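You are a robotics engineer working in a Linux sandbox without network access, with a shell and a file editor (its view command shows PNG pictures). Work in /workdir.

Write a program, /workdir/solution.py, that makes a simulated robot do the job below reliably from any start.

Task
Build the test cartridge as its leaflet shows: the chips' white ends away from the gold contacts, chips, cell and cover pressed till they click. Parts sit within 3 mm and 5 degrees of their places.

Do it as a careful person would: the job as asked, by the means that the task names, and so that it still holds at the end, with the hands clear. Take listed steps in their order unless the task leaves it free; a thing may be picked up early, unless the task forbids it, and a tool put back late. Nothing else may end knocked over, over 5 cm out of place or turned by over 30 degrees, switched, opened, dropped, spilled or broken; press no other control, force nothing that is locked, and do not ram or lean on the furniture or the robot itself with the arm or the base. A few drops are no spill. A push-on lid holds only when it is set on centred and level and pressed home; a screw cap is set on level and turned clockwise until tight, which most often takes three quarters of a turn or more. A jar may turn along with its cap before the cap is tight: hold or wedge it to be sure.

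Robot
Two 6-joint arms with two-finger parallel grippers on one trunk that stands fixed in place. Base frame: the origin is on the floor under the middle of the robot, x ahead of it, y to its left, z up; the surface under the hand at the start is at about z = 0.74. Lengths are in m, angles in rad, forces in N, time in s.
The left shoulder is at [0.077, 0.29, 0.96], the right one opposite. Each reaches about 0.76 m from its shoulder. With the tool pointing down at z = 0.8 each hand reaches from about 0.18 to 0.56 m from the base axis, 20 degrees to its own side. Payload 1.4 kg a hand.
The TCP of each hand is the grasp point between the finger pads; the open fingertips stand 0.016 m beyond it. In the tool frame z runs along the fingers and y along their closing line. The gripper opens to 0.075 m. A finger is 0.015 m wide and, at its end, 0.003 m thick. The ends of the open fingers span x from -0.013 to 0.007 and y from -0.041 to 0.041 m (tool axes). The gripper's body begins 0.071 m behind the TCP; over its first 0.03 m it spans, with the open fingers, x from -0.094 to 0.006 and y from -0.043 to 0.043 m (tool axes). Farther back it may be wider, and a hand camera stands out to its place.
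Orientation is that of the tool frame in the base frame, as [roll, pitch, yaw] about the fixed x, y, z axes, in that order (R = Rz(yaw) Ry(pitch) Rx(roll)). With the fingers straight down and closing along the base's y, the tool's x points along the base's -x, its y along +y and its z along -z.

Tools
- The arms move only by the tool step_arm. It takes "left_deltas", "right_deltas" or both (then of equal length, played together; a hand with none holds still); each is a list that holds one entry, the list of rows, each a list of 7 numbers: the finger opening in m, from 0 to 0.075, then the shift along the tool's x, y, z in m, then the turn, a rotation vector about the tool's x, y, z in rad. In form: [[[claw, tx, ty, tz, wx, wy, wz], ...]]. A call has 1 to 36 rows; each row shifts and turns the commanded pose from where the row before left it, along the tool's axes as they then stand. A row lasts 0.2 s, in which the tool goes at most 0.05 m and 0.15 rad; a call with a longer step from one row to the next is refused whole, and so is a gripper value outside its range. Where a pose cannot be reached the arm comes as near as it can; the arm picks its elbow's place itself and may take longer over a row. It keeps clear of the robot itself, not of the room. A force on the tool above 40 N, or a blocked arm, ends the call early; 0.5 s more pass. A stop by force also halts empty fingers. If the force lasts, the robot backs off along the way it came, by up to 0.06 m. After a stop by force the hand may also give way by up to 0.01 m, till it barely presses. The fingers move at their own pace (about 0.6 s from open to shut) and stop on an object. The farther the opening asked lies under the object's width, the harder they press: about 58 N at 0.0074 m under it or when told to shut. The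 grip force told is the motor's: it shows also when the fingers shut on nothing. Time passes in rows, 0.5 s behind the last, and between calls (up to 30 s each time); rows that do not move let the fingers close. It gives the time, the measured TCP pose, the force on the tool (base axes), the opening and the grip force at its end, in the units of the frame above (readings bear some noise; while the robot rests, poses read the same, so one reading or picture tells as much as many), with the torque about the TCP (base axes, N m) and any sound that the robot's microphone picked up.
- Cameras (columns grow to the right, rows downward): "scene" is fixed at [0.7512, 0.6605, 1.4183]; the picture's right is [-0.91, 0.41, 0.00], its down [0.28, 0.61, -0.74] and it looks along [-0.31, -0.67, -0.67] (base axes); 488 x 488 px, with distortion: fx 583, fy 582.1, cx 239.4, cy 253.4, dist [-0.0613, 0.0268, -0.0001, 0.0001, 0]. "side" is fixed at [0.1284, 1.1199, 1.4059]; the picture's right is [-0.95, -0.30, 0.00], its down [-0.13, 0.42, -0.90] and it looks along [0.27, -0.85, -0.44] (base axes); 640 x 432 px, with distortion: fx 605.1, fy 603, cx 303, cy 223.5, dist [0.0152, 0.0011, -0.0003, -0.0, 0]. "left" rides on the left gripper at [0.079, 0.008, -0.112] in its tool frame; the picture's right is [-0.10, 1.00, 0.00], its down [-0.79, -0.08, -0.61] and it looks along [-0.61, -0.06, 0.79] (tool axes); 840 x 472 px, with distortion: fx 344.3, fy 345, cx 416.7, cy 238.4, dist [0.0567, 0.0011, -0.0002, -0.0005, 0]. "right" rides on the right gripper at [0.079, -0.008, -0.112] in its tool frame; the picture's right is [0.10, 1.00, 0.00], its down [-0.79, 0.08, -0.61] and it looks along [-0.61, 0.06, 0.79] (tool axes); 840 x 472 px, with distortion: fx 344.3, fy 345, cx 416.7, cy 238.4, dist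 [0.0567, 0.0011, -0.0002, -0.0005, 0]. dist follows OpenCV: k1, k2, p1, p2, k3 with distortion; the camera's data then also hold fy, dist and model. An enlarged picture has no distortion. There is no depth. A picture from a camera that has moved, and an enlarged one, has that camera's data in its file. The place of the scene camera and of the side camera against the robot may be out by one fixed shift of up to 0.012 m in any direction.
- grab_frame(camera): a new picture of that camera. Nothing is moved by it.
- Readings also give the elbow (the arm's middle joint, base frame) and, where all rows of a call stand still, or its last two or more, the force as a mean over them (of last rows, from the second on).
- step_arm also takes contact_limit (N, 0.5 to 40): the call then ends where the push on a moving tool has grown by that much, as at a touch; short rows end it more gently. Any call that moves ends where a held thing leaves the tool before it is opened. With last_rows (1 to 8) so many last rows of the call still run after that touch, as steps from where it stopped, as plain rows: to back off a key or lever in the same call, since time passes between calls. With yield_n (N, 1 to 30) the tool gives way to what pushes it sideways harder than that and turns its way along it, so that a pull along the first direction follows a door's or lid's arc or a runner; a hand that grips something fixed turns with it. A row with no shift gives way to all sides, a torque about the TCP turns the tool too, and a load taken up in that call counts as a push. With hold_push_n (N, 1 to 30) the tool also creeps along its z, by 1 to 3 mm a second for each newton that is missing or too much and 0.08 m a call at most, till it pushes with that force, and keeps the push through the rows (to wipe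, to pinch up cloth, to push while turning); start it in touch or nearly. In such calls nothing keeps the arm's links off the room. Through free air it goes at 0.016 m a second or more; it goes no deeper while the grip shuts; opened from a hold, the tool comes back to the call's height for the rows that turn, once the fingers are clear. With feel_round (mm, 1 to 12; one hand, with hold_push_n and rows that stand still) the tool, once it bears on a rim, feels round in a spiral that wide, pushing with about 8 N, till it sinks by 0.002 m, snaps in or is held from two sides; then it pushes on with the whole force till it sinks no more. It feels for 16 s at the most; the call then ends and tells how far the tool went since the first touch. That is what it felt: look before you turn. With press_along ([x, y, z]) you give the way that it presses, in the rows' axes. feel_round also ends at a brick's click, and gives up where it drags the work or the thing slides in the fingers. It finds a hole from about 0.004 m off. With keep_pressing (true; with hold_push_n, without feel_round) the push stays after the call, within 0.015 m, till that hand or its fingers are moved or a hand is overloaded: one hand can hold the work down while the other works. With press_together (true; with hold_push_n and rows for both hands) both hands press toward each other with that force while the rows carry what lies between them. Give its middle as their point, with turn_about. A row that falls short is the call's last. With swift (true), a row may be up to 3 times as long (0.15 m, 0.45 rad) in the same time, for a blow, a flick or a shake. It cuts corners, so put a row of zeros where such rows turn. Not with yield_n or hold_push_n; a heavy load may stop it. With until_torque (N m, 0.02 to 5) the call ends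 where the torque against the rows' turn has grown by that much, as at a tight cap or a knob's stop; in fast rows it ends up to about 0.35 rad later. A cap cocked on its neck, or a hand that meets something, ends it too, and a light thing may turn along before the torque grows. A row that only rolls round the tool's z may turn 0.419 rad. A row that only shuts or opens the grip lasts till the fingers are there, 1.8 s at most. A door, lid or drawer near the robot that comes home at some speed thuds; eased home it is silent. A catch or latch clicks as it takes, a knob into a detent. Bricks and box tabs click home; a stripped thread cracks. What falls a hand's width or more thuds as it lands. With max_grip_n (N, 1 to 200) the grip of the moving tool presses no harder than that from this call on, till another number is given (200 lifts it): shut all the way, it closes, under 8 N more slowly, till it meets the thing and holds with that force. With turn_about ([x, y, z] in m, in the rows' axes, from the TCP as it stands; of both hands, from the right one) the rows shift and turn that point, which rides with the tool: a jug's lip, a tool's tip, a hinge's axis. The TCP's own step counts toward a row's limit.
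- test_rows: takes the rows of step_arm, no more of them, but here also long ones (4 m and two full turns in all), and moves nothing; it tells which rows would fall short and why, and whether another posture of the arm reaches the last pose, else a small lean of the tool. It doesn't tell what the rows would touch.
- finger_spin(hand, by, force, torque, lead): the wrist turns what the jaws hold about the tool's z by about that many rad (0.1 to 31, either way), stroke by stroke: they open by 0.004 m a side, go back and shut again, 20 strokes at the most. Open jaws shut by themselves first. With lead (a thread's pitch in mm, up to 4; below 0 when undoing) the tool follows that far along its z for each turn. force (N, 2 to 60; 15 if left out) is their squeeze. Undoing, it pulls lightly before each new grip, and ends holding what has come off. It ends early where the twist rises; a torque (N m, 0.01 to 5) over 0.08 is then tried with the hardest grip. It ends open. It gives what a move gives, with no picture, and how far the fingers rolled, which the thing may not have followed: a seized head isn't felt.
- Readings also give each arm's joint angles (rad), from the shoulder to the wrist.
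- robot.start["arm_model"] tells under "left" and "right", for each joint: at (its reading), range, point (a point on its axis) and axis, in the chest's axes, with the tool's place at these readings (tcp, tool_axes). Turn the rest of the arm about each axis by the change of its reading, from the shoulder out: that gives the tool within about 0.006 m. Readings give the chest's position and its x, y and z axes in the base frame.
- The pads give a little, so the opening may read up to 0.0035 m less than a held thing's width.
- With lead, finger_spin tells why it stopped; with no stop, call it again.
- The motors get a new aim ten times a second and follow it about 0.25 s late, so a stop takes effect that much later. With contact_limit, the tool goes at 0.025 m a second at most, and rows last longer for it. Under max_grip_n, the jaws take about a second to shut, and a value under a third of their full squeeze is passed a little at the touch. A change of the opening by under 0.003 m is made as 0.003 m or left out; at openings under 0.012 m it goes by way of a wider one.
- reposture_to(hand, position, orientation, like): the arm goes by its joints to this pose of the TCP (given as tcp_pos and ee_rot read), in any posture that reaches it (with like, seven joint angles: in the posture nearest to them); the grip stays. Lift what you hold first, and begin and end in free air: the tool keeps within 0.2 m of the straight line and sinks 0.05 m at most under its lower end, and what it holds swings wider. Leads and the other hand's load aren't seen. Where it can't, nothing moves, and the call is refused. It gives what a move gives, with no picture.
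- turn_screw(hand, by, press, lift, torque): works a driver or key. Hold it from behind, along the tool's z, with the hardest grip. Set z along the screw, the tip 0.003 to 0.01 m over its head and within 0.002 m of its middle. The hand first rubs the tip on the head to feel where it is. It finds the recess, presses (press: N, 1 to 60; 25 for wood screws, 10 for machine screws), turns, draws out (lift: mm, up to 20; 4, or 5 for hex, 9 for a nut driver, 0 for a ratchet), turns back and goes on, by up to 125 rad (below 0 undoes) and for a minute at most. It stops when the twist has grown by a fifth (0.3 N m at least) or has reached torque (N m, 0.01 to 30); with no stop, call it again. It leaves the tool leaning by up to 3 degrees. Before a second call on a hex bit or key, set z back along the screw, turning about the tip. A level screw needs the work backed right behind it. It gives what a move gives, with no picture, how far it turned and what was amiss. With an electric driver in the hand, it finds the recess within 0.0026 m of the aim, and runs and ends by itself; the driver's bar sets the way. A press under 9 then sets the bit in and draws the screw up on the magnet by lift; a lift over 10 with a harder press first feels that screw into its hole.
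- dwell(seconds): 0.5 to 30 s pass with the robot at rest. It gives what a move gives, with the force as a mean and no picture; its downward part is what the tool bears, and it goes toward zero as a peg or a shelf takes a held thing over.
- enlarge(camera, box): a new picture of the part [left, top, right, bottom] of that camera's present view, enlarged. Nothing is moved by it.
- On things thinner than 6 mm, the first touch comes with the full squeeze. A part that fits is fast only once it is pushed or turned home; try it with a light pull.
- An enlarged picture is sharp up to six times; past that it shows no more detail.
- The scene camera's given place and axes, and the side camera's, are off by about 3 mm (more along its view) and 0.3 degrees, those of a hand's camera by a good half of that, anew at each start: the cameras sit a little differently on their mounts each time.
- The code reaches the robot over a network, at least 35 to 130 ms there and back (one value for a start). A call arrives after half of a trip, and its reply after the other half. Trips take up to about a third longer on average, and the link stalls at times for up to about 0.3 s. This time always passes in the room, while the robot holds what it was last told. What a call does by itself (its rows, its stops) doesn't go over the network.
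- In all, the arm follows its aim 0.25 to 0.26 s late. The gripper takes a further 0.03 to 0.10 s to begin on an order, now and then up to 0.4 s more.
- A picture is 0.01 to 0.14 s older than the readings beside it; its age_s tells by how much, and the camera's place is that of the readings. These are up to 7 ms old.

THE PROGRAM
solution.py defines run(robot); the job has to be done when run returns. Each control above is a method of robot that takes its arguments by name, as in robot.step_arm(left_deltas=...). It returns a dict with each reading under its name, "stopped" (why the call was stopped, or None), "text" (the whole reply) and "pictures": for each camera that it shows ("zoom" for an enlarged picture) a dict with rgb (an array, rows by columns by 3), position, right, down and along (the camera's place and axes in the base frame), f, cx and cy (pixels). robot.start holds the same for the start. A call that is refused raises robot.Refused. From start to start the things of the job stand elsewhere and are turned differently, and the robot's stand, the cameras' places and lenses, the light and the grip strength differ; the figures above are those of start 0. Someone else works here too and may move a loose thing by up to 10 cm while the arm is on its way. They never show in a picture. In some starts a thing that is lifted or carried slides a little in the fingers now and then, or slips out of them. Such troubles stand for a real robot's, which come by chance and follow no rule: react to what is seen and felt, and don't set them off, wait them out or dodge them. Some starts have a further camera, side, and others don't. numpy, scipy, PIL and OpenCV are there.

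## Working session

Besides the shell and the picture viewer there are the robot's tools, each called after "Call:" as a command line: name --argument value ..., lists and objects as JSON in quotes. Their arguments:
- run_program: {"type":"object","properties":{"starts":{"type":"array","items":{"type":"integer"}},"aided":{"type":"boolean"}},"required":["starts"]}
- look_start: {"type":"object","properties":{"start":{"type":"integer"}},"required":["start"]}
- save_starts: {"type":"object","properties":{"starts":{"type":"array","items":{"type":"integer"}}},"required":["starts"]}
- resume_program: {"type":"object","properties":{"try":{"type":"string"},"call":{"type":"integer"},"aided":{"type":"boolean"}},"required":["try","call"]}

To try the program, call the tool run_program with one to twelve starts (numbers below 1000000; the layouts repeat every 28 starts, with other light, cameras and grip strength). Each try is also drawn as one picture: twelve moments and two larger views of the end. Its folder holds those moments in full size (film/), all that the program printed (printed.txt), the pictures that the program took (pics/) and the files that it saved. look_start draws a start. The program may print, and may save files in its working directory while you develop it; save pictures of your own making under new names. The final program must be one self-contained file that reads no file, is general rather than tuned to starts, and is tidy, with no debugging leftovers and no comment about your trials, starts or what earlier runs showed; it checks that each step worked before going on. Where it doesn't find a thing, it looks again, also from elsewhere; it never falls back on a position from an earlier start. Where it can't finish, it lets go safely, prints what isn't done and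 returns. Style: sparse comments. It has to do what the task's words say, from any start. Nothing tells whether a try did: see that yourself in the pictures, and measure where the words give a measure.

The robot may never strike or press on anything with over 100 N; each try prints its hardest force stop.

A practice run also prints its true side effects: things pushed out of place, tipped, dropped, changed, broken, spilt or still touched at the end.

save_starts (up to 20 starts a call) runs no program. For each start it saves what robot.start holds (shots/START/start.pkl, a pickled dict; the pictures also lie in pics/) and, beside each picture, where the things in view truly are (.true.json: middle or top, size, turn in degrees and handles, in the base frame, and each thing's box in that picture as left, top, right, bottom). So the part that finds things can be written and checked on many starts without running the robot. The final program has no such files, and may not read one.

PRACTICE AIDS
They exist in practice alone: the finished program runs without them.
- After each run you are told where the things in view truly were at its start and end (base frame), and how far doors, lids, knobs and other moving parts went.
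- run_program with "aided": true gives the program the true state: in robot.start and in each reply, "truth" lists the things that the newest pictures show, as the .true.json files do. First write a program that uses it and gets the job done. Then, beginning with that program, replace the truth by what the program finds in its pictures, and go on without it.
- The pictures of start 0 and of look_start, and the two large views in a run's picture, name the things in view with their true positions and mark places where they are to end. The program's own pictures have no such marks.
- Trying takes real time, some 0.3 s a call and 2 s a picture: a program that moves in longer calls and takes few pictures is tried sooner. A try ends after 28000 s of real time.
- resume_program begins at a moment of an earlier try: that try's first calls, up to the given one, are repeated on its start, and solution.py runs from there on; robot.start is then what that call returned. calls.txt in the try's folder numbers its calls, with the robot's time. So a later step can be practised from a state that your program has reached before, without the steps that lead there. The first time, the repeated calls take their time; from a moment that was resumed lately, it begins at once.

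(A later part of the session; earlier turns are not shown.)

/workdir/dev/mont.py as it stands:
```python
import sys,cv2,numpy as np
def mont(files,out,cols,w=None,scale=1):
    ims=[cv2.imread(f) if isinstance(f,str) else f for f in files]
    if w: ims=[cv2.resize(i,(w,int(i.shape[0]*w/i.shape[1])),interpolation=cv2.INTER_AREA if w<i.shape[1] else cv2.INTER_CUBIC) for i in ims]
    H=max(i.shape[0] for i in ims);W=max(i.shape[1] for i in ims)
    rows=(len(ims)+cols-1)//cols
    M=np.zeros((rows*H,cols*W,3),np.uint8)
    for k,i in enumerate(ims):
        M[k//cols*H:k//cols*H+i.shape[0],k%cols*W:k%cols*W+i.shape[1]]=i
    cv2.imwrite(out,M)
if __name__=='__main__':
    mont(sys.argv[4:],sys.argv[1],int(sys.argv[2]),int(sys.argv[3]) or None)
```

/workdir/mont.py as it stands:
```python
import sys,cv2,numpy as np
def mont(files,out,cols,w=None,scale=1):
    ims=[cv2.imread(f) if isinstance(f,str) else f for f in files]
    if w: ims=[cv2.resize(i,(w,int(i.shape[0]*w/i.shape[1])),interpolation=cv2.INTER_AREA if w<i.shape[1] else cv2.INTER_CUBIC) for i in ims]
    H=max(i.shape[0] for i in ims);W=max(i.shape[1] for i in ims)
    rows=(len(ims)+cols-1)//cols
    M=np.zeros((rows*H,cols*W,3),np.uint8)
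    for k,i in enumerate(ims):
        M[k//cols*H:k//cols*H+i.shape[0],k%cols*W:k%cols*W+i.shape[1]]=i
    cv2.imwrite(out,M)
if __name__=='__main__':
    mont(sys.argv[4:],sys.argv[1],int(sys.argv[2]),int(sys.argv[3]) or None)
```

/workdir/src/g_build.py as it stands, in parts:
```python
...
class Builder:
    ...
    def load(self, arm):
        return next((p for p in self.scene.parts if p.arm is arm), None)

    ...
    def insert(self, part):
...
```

View /workdir/view/a.png

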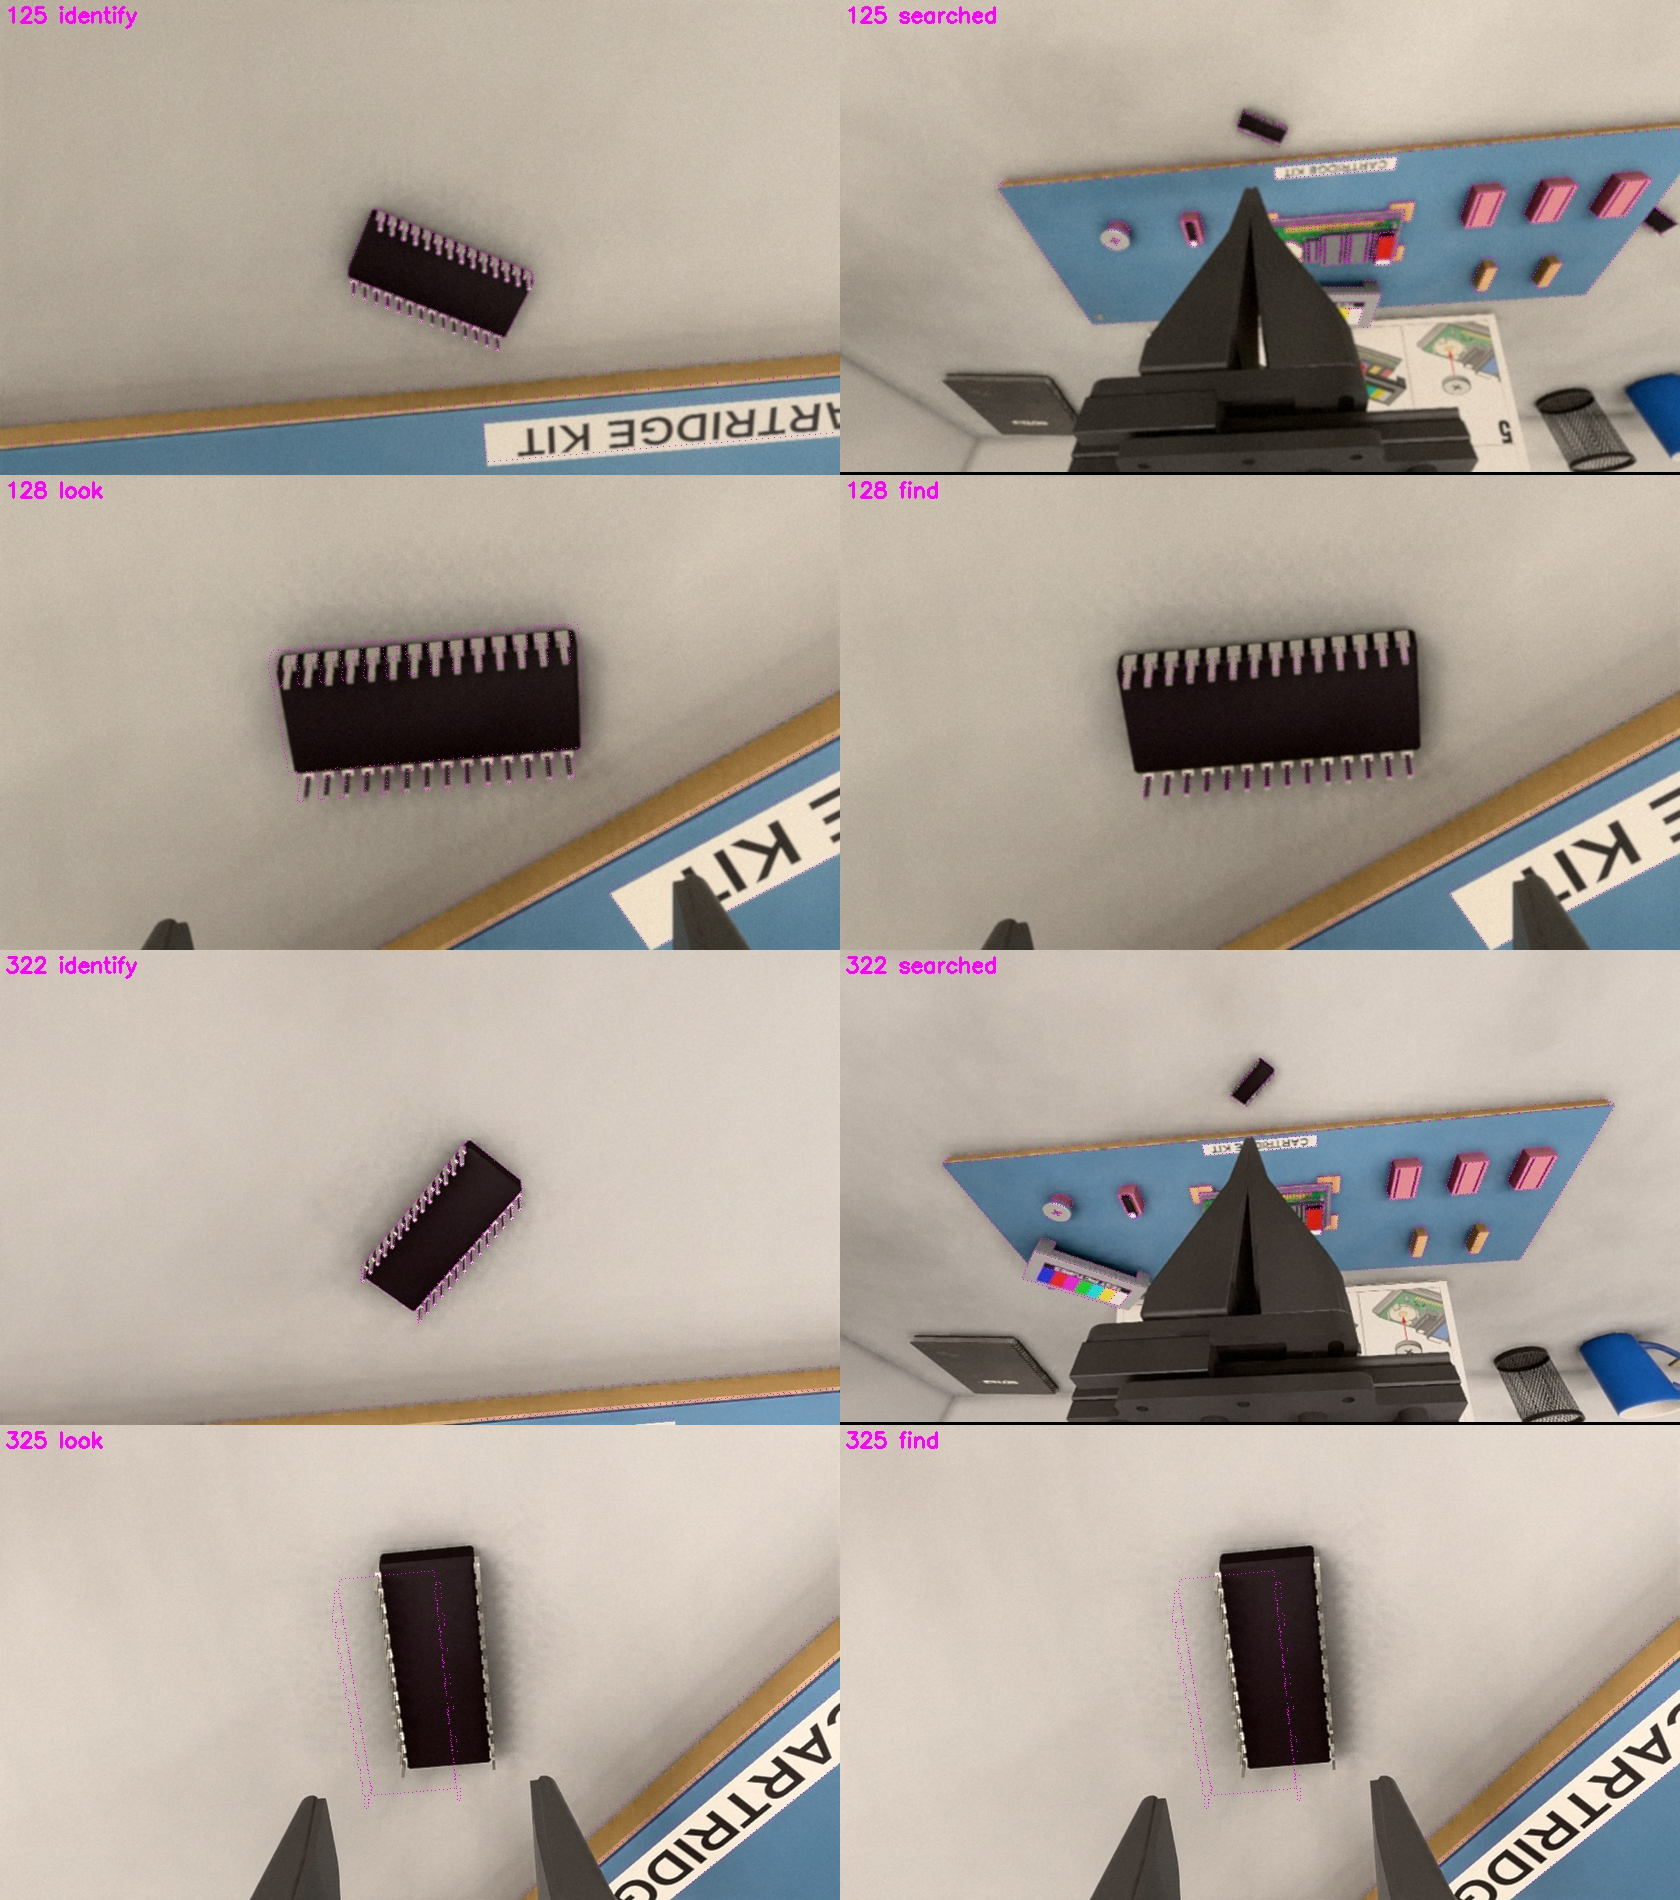

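```bash
cd /workdir && for s in 4 11; do echo "== $s"; grep -n -B12 -m1 "Trouble" runs/022_start$s/printed.txt | cut -c1-200; done; echo; grep -h "Trouble" runs/022_start{1,2,4,6,11}/printed.txt | sort | uniq -c; grep -h "bear" runs/022_start*/printed.txt | cut -c1-170
```

```text
== 4
79-[218] PICK coin cell [ 473.1 -173.1  761. ] yaw -0 tilt 1 t=237 real=488
80-[221]   close right w 24.6 [ 472.1 -175.7  778.7] yaw 90 tilt 155
81-[223]   home 1  [-1.   0.3  2.   0.2 -0.  -0.1] look 0.91
82-[228]   gripped 23.3 [-0.8 -0.7 -0.7 -0.5  0.   0.1]
83-[230] INSERT coin cell [ 469.6 -173.4  774.7] yaw 0 tilt 4 t=247 real=509
84-[239]   home 3 [-1.6  3.   1.2] [ 1.   1.2 -0.2] [ 0.4  0.3  0.1 -0.  -0.2 -0.1] look 0.58
85-[241]   misfit [1.6 1.9 0.7] [-0.7 -1.4  1.9 -0.6 -0.3 -0.3]
86-[249]   bear False [2. 2. 5.] [ 4.  2. 12.] [ 3.  1. 14.] [-1. -0. 18.] [-2. -1. 22.] [-2. -2. 27.] [-3. -3. 28.] grip 40 [507.4 -25.4 779.5] yaw 89 tilt 155
87-[250]   find coin cell True [-0.1  3.4 -1.4 -8.2  2.1 -0.9] 0.75 99
88-[250]   misfit [0.8 0.  8.5] [-0.3  0.2  0.  -8.3  1.5 -1.2]
89-[253]   find coin cell True [-0.1 -4.2  2.4  4.9 -2.  -2.5] 0.38 60
90-[253] misfit [ 4.1  1.2 12.8] [ -0.2  -3.6   1.2 -12.8  -0.3  -0.8]
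91:Trouble: the coin cell does not sit in its place
== 11
74-[180]   look left zoom [0. 0. 0. 0. 0. 0.] 0.24 60
75-[181]   gripped 25.5 [ 0.1 -0.4 -0.1  0.1 -0.2  0.1]
76-[183] INSERT logic chip [476.9 -49.9 770.4] yaw 0 tilt 1 t=186 real=371
77-[190]   home 2 [1.1 0.9 2.5] [ 0.1 -0.5 -0.7 -0.2 -0.1  0. ] look 0.58
78-[192]   misfit [0.4 4.6 0.2] [-0.  -0.4  4.6 -0.  -0.2 -0. ]
79-[194]   *** heard: snap
80-[195]   bear True [0. 0. 7.] [ 4. -2. 10.] grip 44 [512.   57.3 786.3] yaw -90 tilt 156
81-[198] misfit [ 0.6 -0.1  0.3] [ 0.5 -0.4 -0.1  0.1 -0.3 -0.1]
82-[198] PICK coin cell [ 478.4 -120.2  760.9] yaw -0 tilt 0 t=199 real=409
83-[201]   look right wide [-5.6  3.7  1.3 -0.3 -0.8 -2.9] 0.83 278
84-[202]   find coin cell False [-0.   0.  -0.   0.2  0.4  0. ] 0.00 0
85-[203]   find coin cell False [-0.   0.  -0.   0.2  0.4  0. ] 0.00 0
86:Trouble: the coin cell is not where it was

      3 Trouble: the big chip is not where it was
      2 Trouble: the chip's label cannot be read
      1 Trouble: the coin cell does not sit in its place
      1 Trouble: the coin cell is not where it was
      6 Trouble: the fingers do not get round the coin cell
      1 Trouble: the hand does not come to its place
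      2 Trouble: the place for the program chip is not to be seen
      1 Trouble: the program chip is not where it was
      6 Trouble: there is no way to take the big chip
[121]   bear False [-5. -4.  5.] [ 1.  3. 12.] [-0.  3. 15.] [-2.  1. 16.] [-3.  1. 20.] [-4. -0. 22.] [-5. -2. 25.] [-6. -2. 28.] grip 52 [518.1  59.8 784.1] yaw -0 tilt
[141]   bear False [ 5. -2.  7.] [ 2. -1. 15.] [ 1.  0. 19.] [-1. -0. 22.] [-3.  2. 26.] [-5.  4. 28.] [-3.  2. 29.] [-3.  2. 32.] grip 0 [521.   60.4 790.4] yaw -90 tilt
[156]   bear False [ 4. -2.  3.] [ 4. -2. 11.] [ 2. -0. 16.] [ 1.  1. 20.] [-3.  1. 25.] [-4.  1. 27.] [-5.  3. 29.] [-3.  2. 30.] grip 0 [521.4  59.4 790.4] yaw -90 tilt
[169]   bear True [ 6. -2.  7.] [-1.  1. 12.] [ 1. -1. 18.] [ 2. -1. 17.] grip 0 [521.4  59.4 789.8] yaw -91 tilt 160
[204]   bear True [0. 0. 6.] [ 1. -2. 12.] [-1.  0. 13.] grip 52 [517.6  13.6 785.6] yaw -1 tilt 160
[223]   bear True [-1.  0.  3.] [ 3. -1.  8.] [ 3. -1. 13.] [ 4. -0. 15.] [-0.  1. 18.] [-0.  2. 24.] [-2.  2. 26.] grip 0 [520.7  16.4 787.5] yaw -90 tilt 155
[ 76]   bear True [-4.  2.  4.] [-3.  2. 11.] [ 2.  0. 14.] grip 44 [512.5 120.8 785.4] yaw -90 tilt 166
[ 92]   bear True [ 1. -1.  2.] [2. 1. 9.] [ 3. -1. 15.] [ 1.  0. 19.] [ 0.  0. 22.] [-3.  2. 26.] grip 0 [511.9 117.1 788.2] yaw -90 tilt 165
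[121]   bear True [ 2. -1.  6.] [ 2.  0. 12.] [ 4. -0. 15.] grip 44 [511.8  75.7 786.4] yaw -90 tilt 160
[154]   bear False [ 3. -2.  6.] [ 4. -1. 13.] [ 2. -0. 18.] [ 2. -1. 22.] [-1.  1. 24.] [ 0.  1. 28.] grip 44 [511.4  93.7 783.3] yaw 90 tilt 171
[167]   bear True [1. 0. 3.] [ 4. -1. 10.] grip 0 [512.   93.6 788.4] yaw -90 tilt 165
[195]   bear True [0. 0. 7.] [ 4. -2. 10.] grip 44 [512.   57.3 786.3] yaw -90 tilt 156
[239]   bear True [-7. -3.  0.] [-7. -3.  7.] [ 7.  3. 11.] [-1. -1. 14.] [ 0.  2. 15.] grip 43 [514.2  26.8 779.5] yaw 89 tilt 150
[289]   bear True [ 3. -1.  5.] [ 4. -2. 15.] [-0.  1. 17.] grip 43 [507.8  76.4 784.7] yaw -90 tilt 166
[101]   bear False [-0.  1.  5.] [ 1.  1. 12.] [ 2.  2. 13.] [-6. -4. 16.] [-1.  0. 22.] [-2. -1. 26.] [-4. -3. 28.] grip 57 [516.3  -8.8 785. ] yaw -0 tilt 159
[115]   bear True [-0.  0.  1.] [5. 3. 8.] [-7. -4. 11.] grip 0 [518.9 -11.2 789.3] yaw 90 tilt 155
[150]   bear False [3. 3. 5.] [ 3.  1. 12.] [ 2.  1. 15.] [ 2.  1. 19.] [-3. -3. 23.] [-1.  0. 26.] [-3. -3. 28.] grip 44 [518.9 -33.7 784.9] yaw 89 tilt 161
[164]   bear True [-4. -2. -0.] [-1. -0.  7.] [ 1.  0. 12.] grip 0 [517.4 -31.6 788.5] yaw 89 tilt 160
[345]   bear True [-6.  3.  5.] [-0.  0. 11.] grip 58 [517.7  14.7 786.8] yaw -1 tilt 160
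[360]   bear True [-4.  2.  0.] [ 4. -1.  8.] [ 4. -1. 11.] [ 3. -1. 15.] [ 2.  1. 17.] [ 0.  2. 22.] [-1.  2. 25.] grip 0 [519.7  15.9 787. ] yaw -91 tilt 155
[399]   bear True [-2. -2.  5.] [ 4.  3. 12.] [ 2.  1. 17.] [ 1.  0. 20.] grip 45 [518.7 -49.7 787.2] yaw 88 tilt 166
[437]   bear False [2. 0. 6.] [ 1.  0. 13.] [-5. -2. 17.] [-1. -1. 22.] [-3. -2. 28.] grip 45 [519.5 -74.5 779.2] yaw 89 tilt 159
[451]   bear True [4. 1. 3.] [ 4.  2. 12.] [ 3.  1. 14.] grip 0 [521.7 -73.  784.9] yaw 90 tilt 160
[517]   bear True [-4. -3.  4.] [-6. -2. 11.] grip 44 [514.6 -32.5 777.6] yaw 90 tilt 160
[ 74]   bear True [-3.  1.  3.] [ 3. -1. 12.] [-1.  0. 12.] grip 56 [528.  123.8 786.8] yaw 1 tilt 170
[ 86]   bear True [-4.  2.  5.] [ 3. -1. 12.] [ 3. -1. 14.] grip 51 [504.1  43.6 786.5] yaw 0 tilt 160
[118]   bear True [ 3. -1.  5.] [ 4. -2. 12.] grip 40 [506.   69.  787.4] yaw -90 tilt 166
[136]   bear True [-2.  1.  1.] [ 4. -2.  9.] [ 4. -1. 12.] [ 1. -0. 17.] [-2.  2. 21.] [-0.  2. 26.] grip 0 [506.4  68.  787.9] yaw -90 tilt 160
[166]   bear True [-4.  4.  4.] [ 2. -1. 14.] [-2.  1. 16.] [ 1. -1. 18.] grip 51 [506.3  20.5 786.7] yaw 0 tilt 159
[203]   bear False [-4. -2.  6.] [ 3.  2. 10.] [ 2.  0. 15.] [ 2. -1. 17.] [-1. -2. 21.] [-2. -2. 25.] [-2. -3. 28.] grip 40 [506.   -0.8 785.9] yaw 90 tilt 155
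[216]   bear True [5. 3. 1.] [6. 2. 7.] grip 0 [506.   -1.3 788.4] yaw 90 tilt 155
[249]   bear False [2. 2. 5.] [ 4.  2. 12.] [ 3.  1. 14.] [-1. -0. 18.] [-2. -1. 22.] [-2. -2. 27.] [-3. -3. 28.] grip 40 [507.4 -25.4 779.5] yaw 89 tilt 155
[103]   bear True [1. 0. 8.] [ 2. -2. 13.] [ 1. -1. 15.] grip 60 [512.7  22.1 786.7] yaw 0 tilt 159
[177]   bear True [-5.  3.  5.] [ 4. -2. 12.] [-1.  2. 12.] grip 47 [514.7  47.7 786.6] yaw -90 tilt 154
[228]   bear False [ 2. -1.  5.] [ 4. -2. 12.] [ 0.  0. 13.] [ 3.  0. 18.] [ 2.  1. 22.] [ 0.  1. 26.] [ 0.  1. 29.] grip 46 [514.3  70.1 785.1] yaw -90 tilt 160
[243]   bear True [ 1. -0.  2.] [ 2.  0. 10.] grip 0 [514.5  68.1 787.4] yaw -90 tilt 160
[270]   bear True [3. 1. 6.] [2. 2. 8.] grip 47 [513.9   1.6 786. ] yaw 90 tilt 155
[300]   bear True [-1. -0.  3.] [ 3.  1. 11.] [ 1.  0. 15.] grip 46 [515.1 -20.5 779.6] yaw 90 tilt 154
[331]   bear True [-6. -3.  2.] [ 6.  2. 11.] [ 1.  0. 11.] grip 46 [510.4  21.7 779.4] yaw 90 tilt 155
```

```bash
cd /workdir && for s in 1 11 2 4 6; do echo "== $s"; grep -E "INSERT|PRESS|misfit|bear|heard|gripped|close" runs/022_start$s/printed.txt | grep -v "INSERT board" | sed -E 's/bear (True|False) .* (\[[^]]*\]) grip/bear \1 \2 grip/; s/ t=.*//; s/   +/ /' | awk '/close/{c=$0;next} /gripped/{g=$0;next} /INSERT/{print c; print g} {print}' | grep -v heard | head -42 | cut -c1-130; done 2>&1 | head -170
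```

```text
== 1
[ 38] misfit [0.6 0.  0.1] [-0.5  0.2  0.   0.  -0.1  0. ]
[ 41] misfit [ 0.7 -0.1  0.1] [-0.1 -0.6 -0.1 -0.1 -0.1 -0.2]
[ 94] close right w 15.8 [370.7 -62.3 862. ] yaw -82 tilt 112
[ 99] gripped 14.8 [-1.4  0.2  0.2 -0.   0.1  0. ]
[103] INSERT program chip [369.8 -45.8 843.7] yaw -83 tilt 96
[112] misfit [0.8 5.  0.7] [ 0.8 -0.1  5.  -0.1 -0.6  0. ]
[121] bear False [-6. -2. 28.] grip 52 [518.1  59.8 784.1] yaw -0 tilt 149
[122] misfit [0.9 3.4 5.7] [ 0.8 -0.1  3.4 -0.1 -5.7 -0.2]
[125] misfit [1.3 3.3 6.5] [ 1.2 -0. 3.3  0.  -6.5  0. ]
[125] PRESS program chip [522.2  59.5 763.2] yaw -0 tilt 6
[141] bear False [-3.  2. 32.] grip 0 [521.   60.4 790.4] yaw -90 tilt 160
[143] misfit [1.2 3.5 5.6] [ 1.   0.4  3.5  0.1 -5.6 -0.2]
[156] bear False [-3.  2. 30.] grip 0 [521.4  59.4 790.4] yaw -90 tilt 160
[158] misfit [0.9 3.4 5.1] [ 0.8  0.2  3.4 -0.  -5.1 -0.3]
[169] bear True [ 2. -1. 17.] grip 0 [521.4  59.4 789.8] yaw -91 tilt 160
[180] close left w 15.8 [570.3 281.4 772.5] yaw 9 tilt 160
[187] gripped 14.8 [ 0.9  0.8  0.  -0.1 -0.1 -0.1]
[189] INSERT memory chip [572.6 281.6 764.9] yaw 9 tilt 0
[200] misfit [0.4 4.9 0.3] [-0.3  0.   4.9  0.2 -0.2  0.1]
[204] bear True [-1.  0. 13.] grip 52 [517.6  13.6 785.6] yaw -1 tilt 160
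[207] misfit [0.6 1.1 0.7] [ 0.6  0. 1.1  0.4 -0.5 -0. ]
[207] PRESS memory chip [521.3  13.6 761. ] yaw -0 tilt 1
[223] bear True [-2.  2. 26.] grip 0 [520.7  16.4 787.5] yaw -90 tilt 155
== 11
[ 48] misfit [0.4 0.2 0.3] [-0.2  0.2  0.2  0.1 -0.3  0.2]
[ 51] misfit [0.4 0.1 0.2] [ 0.2 -0.3  0.1  0.1  0.1  0.1]
[ 54] close left w 36.5 [438.2 113.8 773.3] yaw -124 tilt 165
[ 61] gripped 35.7 [-0.6  0.9 -0.5  0.3 -0.1  0.3]
[ 63] INSERT program chip [436.9 113.6 767.3] yaw -33 tilt 0
[ 72] misfit [0.4 4.9 0.4] [ 0.4  0.   4.9  0.2 -0.3 -0.1]
[ 76] bear True [ 2.  0. 14.] grip 44 [512.5 120.8 785.4] yaw -90 tilt 166
[ 79] misfit [0.7 1.8 0.3] [ 0.5  0.5  1.8  0.3  0.1 -0. ]
[ 79] PRESS program chip [512.6 119.8 761.7] yaw -0 tilt 0
[ 92] bear True [-3.  2. 26.] grip 0 [511.9 117.1 788.2] yaw -90 tilt 165
[ 97] close left w 36.5 [445.2 319.2 773.3] yaw -27 tilt 160
[102] gripped 35.7 [ 0.4  0.7 -0.5 -0.1  0.1  0.2]
[104] INSERT memory chip [447.3 318.6 764.7] yaw 63 tilt 0
[117] misfit [0.6 5.  0. ] [-0.6  0.1  5.   0.  -0.   0.1]
[121] bear True [ 4. -0. 15.] grip 44 [511.8  75.7 786.4] yaw -90 tilt 160
[124] misfit [0.2 0.4 0.4] [-0.2  0.1  0.4 -0.4 -0. 0.2]
[127] close left w 36.5 [547.1 389.5 763.9] yaw -21 tilt 169
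[136] gripped 35.7 [ 0.2 -0.2 -1.3  0.1 -0.1  0.1]
[138] INSERT picture chip [549.  389.8 758.1] yaw -110 tilt 1
[147] misfit [0.7 4.7 0.5] [-0.6  0.1  4.7 -0.5  0.   0.4]
[154] bear False [ 0.  1. 28.] grip 44 [511.4  93.7 783.3] yaw 90 tilt 171
[155] misfit [0.6 2.2 1.2] [-0.5  0.1  2.2 -1.2  0.2  0.5]
[158] misfit [0.7 2.1 1. ] [-0.5  0.3  2.1 -1.  -0.3  0.5]
[158] PRESS picture chip [511.6  96.6 762. ] yaw 0 tilt 1
[167] bear True [ 4. -1. 10.] grip 0 [512.   93.6 788.4] yaw -90 tilt 165
[172] close left w 26.4 [477.5 -47.6 780.9] yaw -90 tilt 155
[181] gripped 25.5 [ 0.1 -0.4 -0.1  0.1 -0.2  0.1]
[183] INSERT logic chip [476.9 -49.9 770.4] yaw 0 tilt 1
[192] misfit [0.4 4.6 0.2] [-0.  -0.4  4.6 -0.  -0.2 -0. ]
[195] bear True [ 4. -2. 10.] grip 44 [512.   57.3 786.3] yaw -90 tilt 156
[198] misfit [ 0.6 -0.1  0.3] [ 0.5 -0.4 -0.1  0.1 -0.3 -0.1]
[211] close right w 24.6 [ 477.4 -124.3  779. ] yaw 90 tilt 150
[216] gripped 23.2 [ 0.  -1.5  0.4 -0.6 -0.1 -0.3]
[218] INSERT coin cell [ 477.1 -119.1  775. ] yaw 0 tilt 3
[233] misfit [1.3 0.5 0.3] [-0.1  1.1  0.5  0.3  0.1  0.6]
[239] bear True [ 0.  2. 15.] grip 43 [514.2  26.8 779.5] yaw 89 tilt 150
[242] misfit [0.3 0.  0.4] [-0. 0.1  0.   0.4  0.2  0.6]
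[265] close left w 58 [ 340.4 -101.7  764.8] yaw 0 tilt 165
[272] gripped 57.8 [ 0.1  0.1 -0.5 -0.3 -0.  -0.1]
[274] INSERT cover [ 341.7 -100.9  752.4] yaw 90 tilt 1
[285] misfit [0.2 1.4 0.1] [-0.2 -0.1  1.4  0.1 -0.  -0. ]
[289] bear True [-0.  1. 17.] grip 43 [507.8  76.4 784.7] yaw -90 tilt 166
== 2
[ 66] misfit [ 0.5 -0.   0.1] [-0.2  0.1 -0.   0.  -0.1 -0.3]
[ 69] misfit [ 0.5 -0. 0.1] [ 0.3 -0.2 -0.  -0.  -0.1 -0.1]
[ 73] close right w 15.8 [436.8 -58.4 772.7] yaw 128 tilt 160
[ 80] gripped 14.7 [ 0.4 -1.2 -0.5  0.1  0.2  0.4]
[ 82] INSERT picture chip [437.6 -57.5 766.3] yaw 128 tilt 2
[ 93] misfit [0.3 4.6 0.2] [ 0.2 -0.   4.6 -0.1 -0.2  0.2]
[101] bear False [-4. -3. 28.] grip 57 [516.3  -8.8 785. ] yaw -0 tilt 159
[102] misfit [0.5 1.7 0.1] [ 0.5 -0.   1.7  0.1 -0.   0. ]
[105] misfit [0.6 1.6 0.2] [ 0.5 -0. 1.6  0.1  0.1  0.1]
[105] PRESS picture chip [519.8  -8.3 761.5] yaw -0 tilt 0
[115] bear True [-7. -4. 11.] grip 0 [518.9 -11.2 789.3] yaw 90 tilt 155
[120] close right w 36.5 [446.5   4.3 771.7] yaw -32 tilt 160
[127] gripped 35.5 [-1.9 -0.1 -1.1  0.1  0.3  0.2]
[129] INSERT memory chip [446.5 3.  768.2] yaw -122 tilt 1
[142] misfit [0.2 4.5 0.5] [-0.1  0.   4.5 -0.4 -0.2  0.3]
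[150] bear False [-3. -3. 28.] grip 44 [518.9 -33.7 784.9] yaw 89 tilt 161
[151] misfit [0.3 1.4 0.8] [ 0.2 -0.1  1.4  0.7  0.4  0.2]
[154] misfit [0.5 1.7 1.4] [ 0.4 -0.2  1.7  1.3  0.2 -0.3]
[154] PRESS memory chip [519.4 -31.5 761.6] yaw -1 tilt 1
[164] bear True [ 1.  0. 12.] grip 0 [517.4 -31.6 788.5] yaw 89 tilt 160
[255] close left w 15.8 [386.1  40.1 759.5] yaw -136 tilt 159
[262] gripped 13.1 [-0.6 -0.   0.8 -0.2 -0.4  0. ]
[264] INSERT program chip [383.5  39.  753.1] yaw -136 tilt 1
[275] misfit [0.3 5.2 0.3] [ 0.3  0.1  5.2  0.2 -0.2 -0. ]
[291] close left w 15.8 [455.8 -22.4 773.6] yaw -90 tilt 160
[298] gripped 13.3 [ 0.4 -0.1  0.2 -0.1  0.   0.1]
[300] INSERT program chip [454.9 -27.1 762.1] yaw -90 tilt 0
[316] close left w 15.8 [453.9 -23.5 773.3] yaw -90 tilt 160
[325] gripped 13.3 [-0.5  0.3 -0.5 -0.3 -0.   0.1]
[327] INSERT program chip [452.7 -28.1 763.6] yaw -90 tilt 1
[342] misfit [0.2 5.  0.2] [ 0.1  0.   5.  -0.1  0.2 -0.2]
[345] bear True [-0.  0. 11.] grip 58 [517.7  14.7 786.8] yaw -1 tilt 160
[348] misfit [0.4 1.1 0.2] [ 0.3  0. 1.1  0.1  0.2 -0.3]
[348] PRESS program chip [519.8  14.7 761. ] yaw -1 tilt 0
[360] bear True [-1.  2. 25.] grip 0 [519.7  15.9 787. ] yaw -91 tilt 155
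[366] close right w 26.4 [ 484.  -157.1  781. ] yaw 90 tilt 161
[373] gripped 25.4 [ 0.8  0.2 -0.4 -0.3  0.2  0.3]
[375] INSERT logic chip [ 483.1 -155. 772.7] yaw 1 tilt 2
[394] misfit [0.7 4.8 5.8] [ 0.5 -0.1  4.8 -5.6 -1.7 -0.9]
[399] bear True [ 1.  0. 20.] grip 45 [518.7 -49.7 787.2] yaw 88 tilt 166
[402] misfit [0.7 0.6 0.7] [ 0.4  0.5  0.6  0.5 -0.4 -0.4]
[405] close right w 24.6 [ 483.5 -226.9  778.4] yaw 90 tilt 160
== 4
[ 50] misfit [0.9 0.  0.2] [ 0.5 -0.6  0.  -0.1  0.1  0.1]
[ 53] misfit [ 0.8 -0. 0.1] [ 0.5 -0.5 -0.  -0.1 -0.1  0.1]
[ 56] close left w 15.8 [427.7 124.2 772.1] yaw -9 tilt 160
[ 63] gripped 13.2 [-0.9 -0.4  0.4  0.  -0.1  0.2]
[ 65] INSERT picture chip [428.  124.1 766. ] yaw -10 tilt 1
[ 82] misfit [0.5 4.8 0.4] [-0.5  0.1  4.8 -0.3 -0.3  0. ]
[ 86] bear True [ 3. -1. 14.] grip 51 [504.1  43.6 786.5] yaw 0 tilt 160
[ 89] misfit [0.4 0.2 0.4] [ 0.4  0.1  0.2  0.3 -0.2 -0.1]
[ 92] close left w 36.5 [560.8 288.8 773.2] yaw 104 tilt 165
[ 99] gripped 35.6 [ 0.8  0.3  0.8 -0.2  0.3 -0.2]
[101] INSERT program chip [562.9 290.4 766. ] yaw -167 tilt 1
[115] misfit [0.7 4.8 0.1] [-0.6  0.3  4.8 -0.  -0.1 -0.1]
[118] bear True [ 4. -2. 12.] grip 40 [506.   69.  787.4] yaw -90 tilt 166
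[121] misfit [1.1 1.6 0.4] [-0.3  1.1  1.6  0.3 -0.2  0. ]
[121] PRESS program chip [506.5  67.6 761.5] yaw 0 tilt 0
[136] bear True [-0.  2. 26.] grip 0 [506.4  68.  787.9] yaw -90 tilt 160
[141] close left w 15.8 [426.5 206.7 773.5] yaw -31 tilt 160
[148] gripped 13.2 [ 0.9 -1.4 -0.3 -0.  -0.2  0. ]
[150] INSERT memory chip [425.7 205.7 765.9] yaw -31 tilt 1
[161] misfit [0.3 4.8 0.4] [-0.1  0.1  4.8  0.2 -0.4  0.4]
[166] bear True [ 1. -1. 18.] grip 51 [506.3  20.5 786.7] yaw 0 tilt 159
[169] misfit [ 0.6 -0. 0.7] [ 0.6  0.  -0.   0.6 -0.3  0.2]
[173] close right w 26.4 [ 472.1 -105.7  780.9] yaw 90 tilt 155
[180] gripped 25.5 [ 0.9  0.2  0.1 -0.   0.7  0.2]
[182] INSERT logic chip [ 472.2 -102.8  774.7] yaw -0 tilt 4
[195] misfit [0.2 4.8 0.5] [-0.1  0.   4.8 -0.2 -0.5 -0.3]
[203] bear False [-2. -3. 28.] grip 40 [506.   -0.8 785.9] yaw 90 tilt 155
[204] misfit [0.2 1.8 1.5] [0.2 0.  1.8 1.5 0.5 0.1]
[207] misfit [0.3 1.7 0.1] [ 0.2  0.1  1.7  0.1  0.  -0.3]
[207] PRESS logic chip [507. 2.1 761.6] yaw -0 tilt 0
[216] bear True [6. 2. 7.] grip 0 [506.   -1.3 788.4] yaw 90 tilt 155
[221] close right w 24.6 [ 472.1 -175.7  778.7] yaw 90 tilt 155
[228] gripped 23.3 [-0.8 -0.7 -0.7 -0.5  0.   0.1]
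[230] INSERT coin cell [ 469.6 -173.4  774.7] yaw 0 tilt 4
[241] misfit [1.6 1.9 0.7] [-0.7 -1.4  1.9 -0.6 -0.3 -0.3]
[249] bear False [-3. -3. 28.] grip 40 [507.4 -25.4 779.5] yaw 89 tilt 155
[250] misfit [0.8 0.  8.5] [-0.3  0.2  0.  -8.3  1.5 -1.2]
[253] misfit [ 4.1  1.2 12.8] [ -0.2  -3.6 1.2 -12.8  -0.3  -0.8]
[271] misfit [ 2.1 -0.1 14. ] [ -0.1  -1.5  -0.1 -14. -0.2  -0.9]
[274] misfit [ 6.3  3.1 14. ] [ -0.5  -5.8 3.1 -14.   -0.3  -0.9]
[286] misfit [ 2. -0. 14.] [ -0.1  -1.5  -0.  -14. -0.1  -0.7]
[289] misfit [ 6.3  3.1 14. ] [ -0.4  -5.8 3.1 -14.   -0.3  -0.9]
== 6
[ 50] misfit [ 0.4 -0.   0. ] [-0.1 -0.2 -0.   0.  -0.   0.2]
[ 53] misfit [0.5 0.1 0. ] [-0.  -0.4  0.1  0.  -0.  -0.1]
[ 75] close left w 15.8 [376.5  94.2 762.5] yaw 15 tilt 160
[ 80] gripped 13.1 [ 0.8  0.5  0.2  0.3 -0.2 -0. ]
[ 82] INSERT memory chip [376.1  95.5 754.4] yaw 15 tilt 0
[ 99] misfit [0.2 4.8 0.4] [-0.1  0.   4.8  0.2 -0.3  0.3]
[103] bear True [ 1. -1. 15.] grip 60 [512.7  22.1 786.7] yaw 0 tilt 159
[106] misfit [0.4 0.4 0.5] [ 0.3  0. 0.4  0.1 -0.5  0.3]
[109] close left w 36.5 [502.3 316.5 761. ] yaw 79 tilt 180
[116] gripped 35.5 [ 1.2  1.1 -0.4  0.2  0.1 -0.1]
[118] INSERT program chip [502.9 316.1 753.2] yaw -11 tilt 0
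[157] close left w 36.5 [ 400.9 -119.5  767.2] yaw -19 tilt 155
[164] gripped 35.5 [ 1.  -1.4 -1.   0.1 -0.1  0. ]
[166] INSERT picture chip [ 402.8 -120.9  757.1] yaw 71 tilt 1
[173] misfit [0.4 4.9 0.6] [ 0.4  0.1  4.9 -0.6  0.  -0.2]
[177] bear True [-1.  2. 12.] grip 47 [514.7  47.7 786.6] yaw -90 tilt 154
```

```bash
cd /workdir && ls runs/022_start4/o2[2-5]* | tr '\n' ' '; rm -f view/a.png; python mont.py view/a.png 2 840 runs/022_start4/o228*.jpg runs/022_start4/o239*.jpg runs/022_start4/o241*.jpg $(ls runs/022_start4/o250*.jpg | head -1) $(ls runs/022_start4/o253*.jpg | head -1) runs/022_start6/o294*.jpg
```

```text
runs/022_start4/o223_1.jpg runs/022_start4/o228_2.jpg runs/022_start4/o239_3.jpg runs/022_start4/o241_4.jpg runs/022_start4/o250_5.jpg runs/022_start4/o250_6.jpg runs/022_start4/o253_7.jpg runs/022_start4/o253_8.jpg runs/022_start4/o258_0.jpg runs/022_start4/o258_9.jpg runs/022_start4/o259_1.jpg 
```

View /workdir/view/a.png

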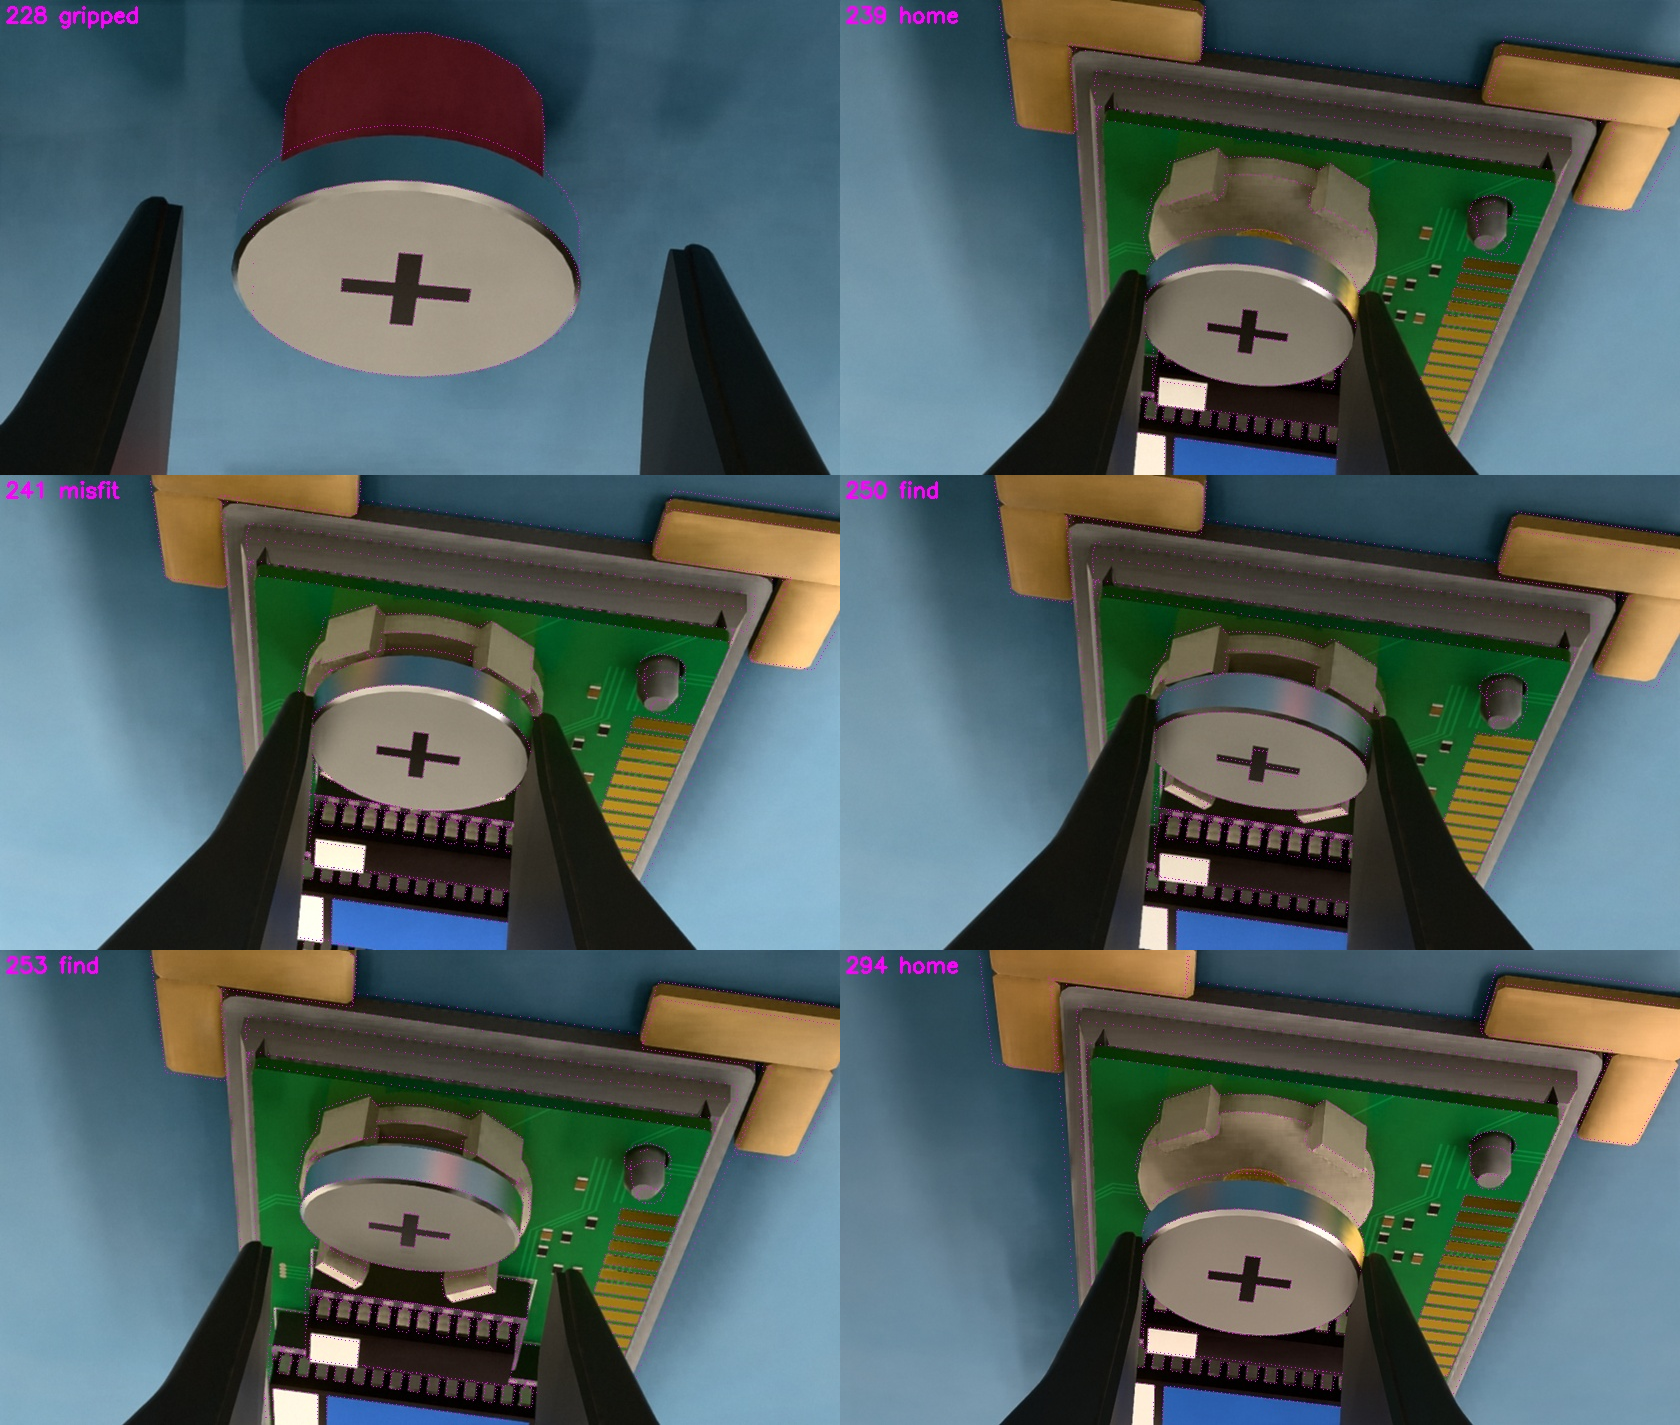

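```bash
cd /workdir && python - <<'EOF'
import json,glob
for t in json.load(open('shots/4/pics/000_scene.true.json'))['things']:
    print({k:v for k,v in t.items() if k not in('box',)})
EOF
ls runs/022_start4/pics | grep png | tr '\n' ' ' | cut -c1-600; sed -n 222,229p runs/022_start4/calls.txt | cut -c1-160
```

```text
{'name': 'cartridge board', 'centre': [0.573, 0.205, 0.767], 'size': [0.116, 0.05, 0.008], 'yaw': -90.0, 'tilt': 0, 'foot_top_z': [0.763, 0.771]}
{'name': 'program chip', 'centre': [0.568, 0.289, 0.756], 'size': [0.016, 0.037, 0.01], 'yaw': 103.0, 'tilt': 0, 'foot_top_z': [0.751, 0.761]}
{'name': 'picture chip', 'centre': [0.436, 0.122, 0.756], 'size': [0.016, 0.037, 0.01], 'yaw': -99.0, 'tilt': 0, 'foot_top_z': [0.751, 0.761]}
{'name': 'memory chip', 'centre': [0.435, 0.204, 0.756], 'size': [0.016, 0.037, 0.01], 'yaw': -121.0, 'tilt': 0, 'foot_top_z': [0.751, 0.761]}
{'name': 'logic chip', 'centre': [0.48, -0.105, 0.763], 'size': [0.008, 0.026, 0.01], 'yaw': -90.0, 'tilt': 0, 'foot_top_z': [0.758, 0.768]}
{'name': 'coin cell', 'centre': [0.48, -0.175, 0.763], 'size': [0.024, 0.024, 0.005], 'yaw': -90.0, 'tilt': 0, 'foot_top_z': [0.761, 0.766]}
{'name': 'cartridge cover', 'centre': [0.601, -0.135, 0.761], 'size': [0.124, 0.058, 0.02], 'yaw': 76.0, 'tilt': 0, 'foot_top_z': [0.751, 0.77]}
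000_left.png 000_right.png 000_scene.png 000_side.png 002_zoom.png 004_zoom.png 005_scene.png 007_left.png 008_zoom.png 009_zoom.png 010_zoom.png 012_zoom.png 013_zoom.png 014_zoom.png 015_zoom.png 016_zoom.png 017_zoom.png 019_zoom.png 023_right.png 024_zoom.png 029_left.png 030_zoom.png 032_zoom.png 034_zoom.png 036_zoom.png 041_zoom.png 044_left.png 045_zoom.png 047_zoom.png 049_zoom.png 052_zoom.png 054_zoom.png 056_zoom.png 059_zoom.png 062_zoom.png 065_left.png 066_zoom.png 068_zoom.png 070_zoom.png 073_zoom.png 076_zoom.png 079_left.png 080_zoom.png 082_zoom.png 084_zoom.png 087_zoom.pn
222 242.2 s step_arm
223 242.3 s enlarge
224 243.5 s step_arm
225 243.6 s enlarge
226 244.6 s step_arm
227 244.7 s enlarge
228 246.1 s step_arm
229 247.1 s step_arm
```

```bash
cd /workdir && python - <<'EOF'
import cv2,glob
a=cv2.imread('runs/022_start4/pics/227_zoom.png') if glob.glob('runs/022_start4/pics/227_zoom.png') else None
print(sorted(glob.glob('runs/022_start4/pics/2[23]*png')))
EOF
rm -f view/a.png; python - <<'EOF'
import cv2,glob,sys
sys.path.insert(0,'/workdir')
from mont import mont
f=sorted(glob.glob('/workdir/runs/022_start4/pics/2[23]*zoom.png'))
ims=[]
for n,box in ((2,(200,20,620,400)),(-1,(270,200,560,420))):
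    a=cv2.imread(f[n]);print(f[n]);x0,y0,x1,y1=box;ims.append(cv2.resize(a[y0:y1,x0:x1],None,fx=3,fy=3,interpolation=cv2.INTER_CUBIC))
mont(ims,'/workdir/view/a.png',2,900)
EOF
```

```text
['runs/022_start4/pics/221_zoom.png', 'runs/022_start4/pics/223_zoom.png', 'runs/022_start4/pics/232_zoom.png', 'runs/022_start4/pics/236_zoom.png', 'runs/022_start4/pics/238_right.png']
/workdir/runs/022_start4/pics/232_zoom.png
/workdir/runs/022_start4/pics/236_zoom.png
```

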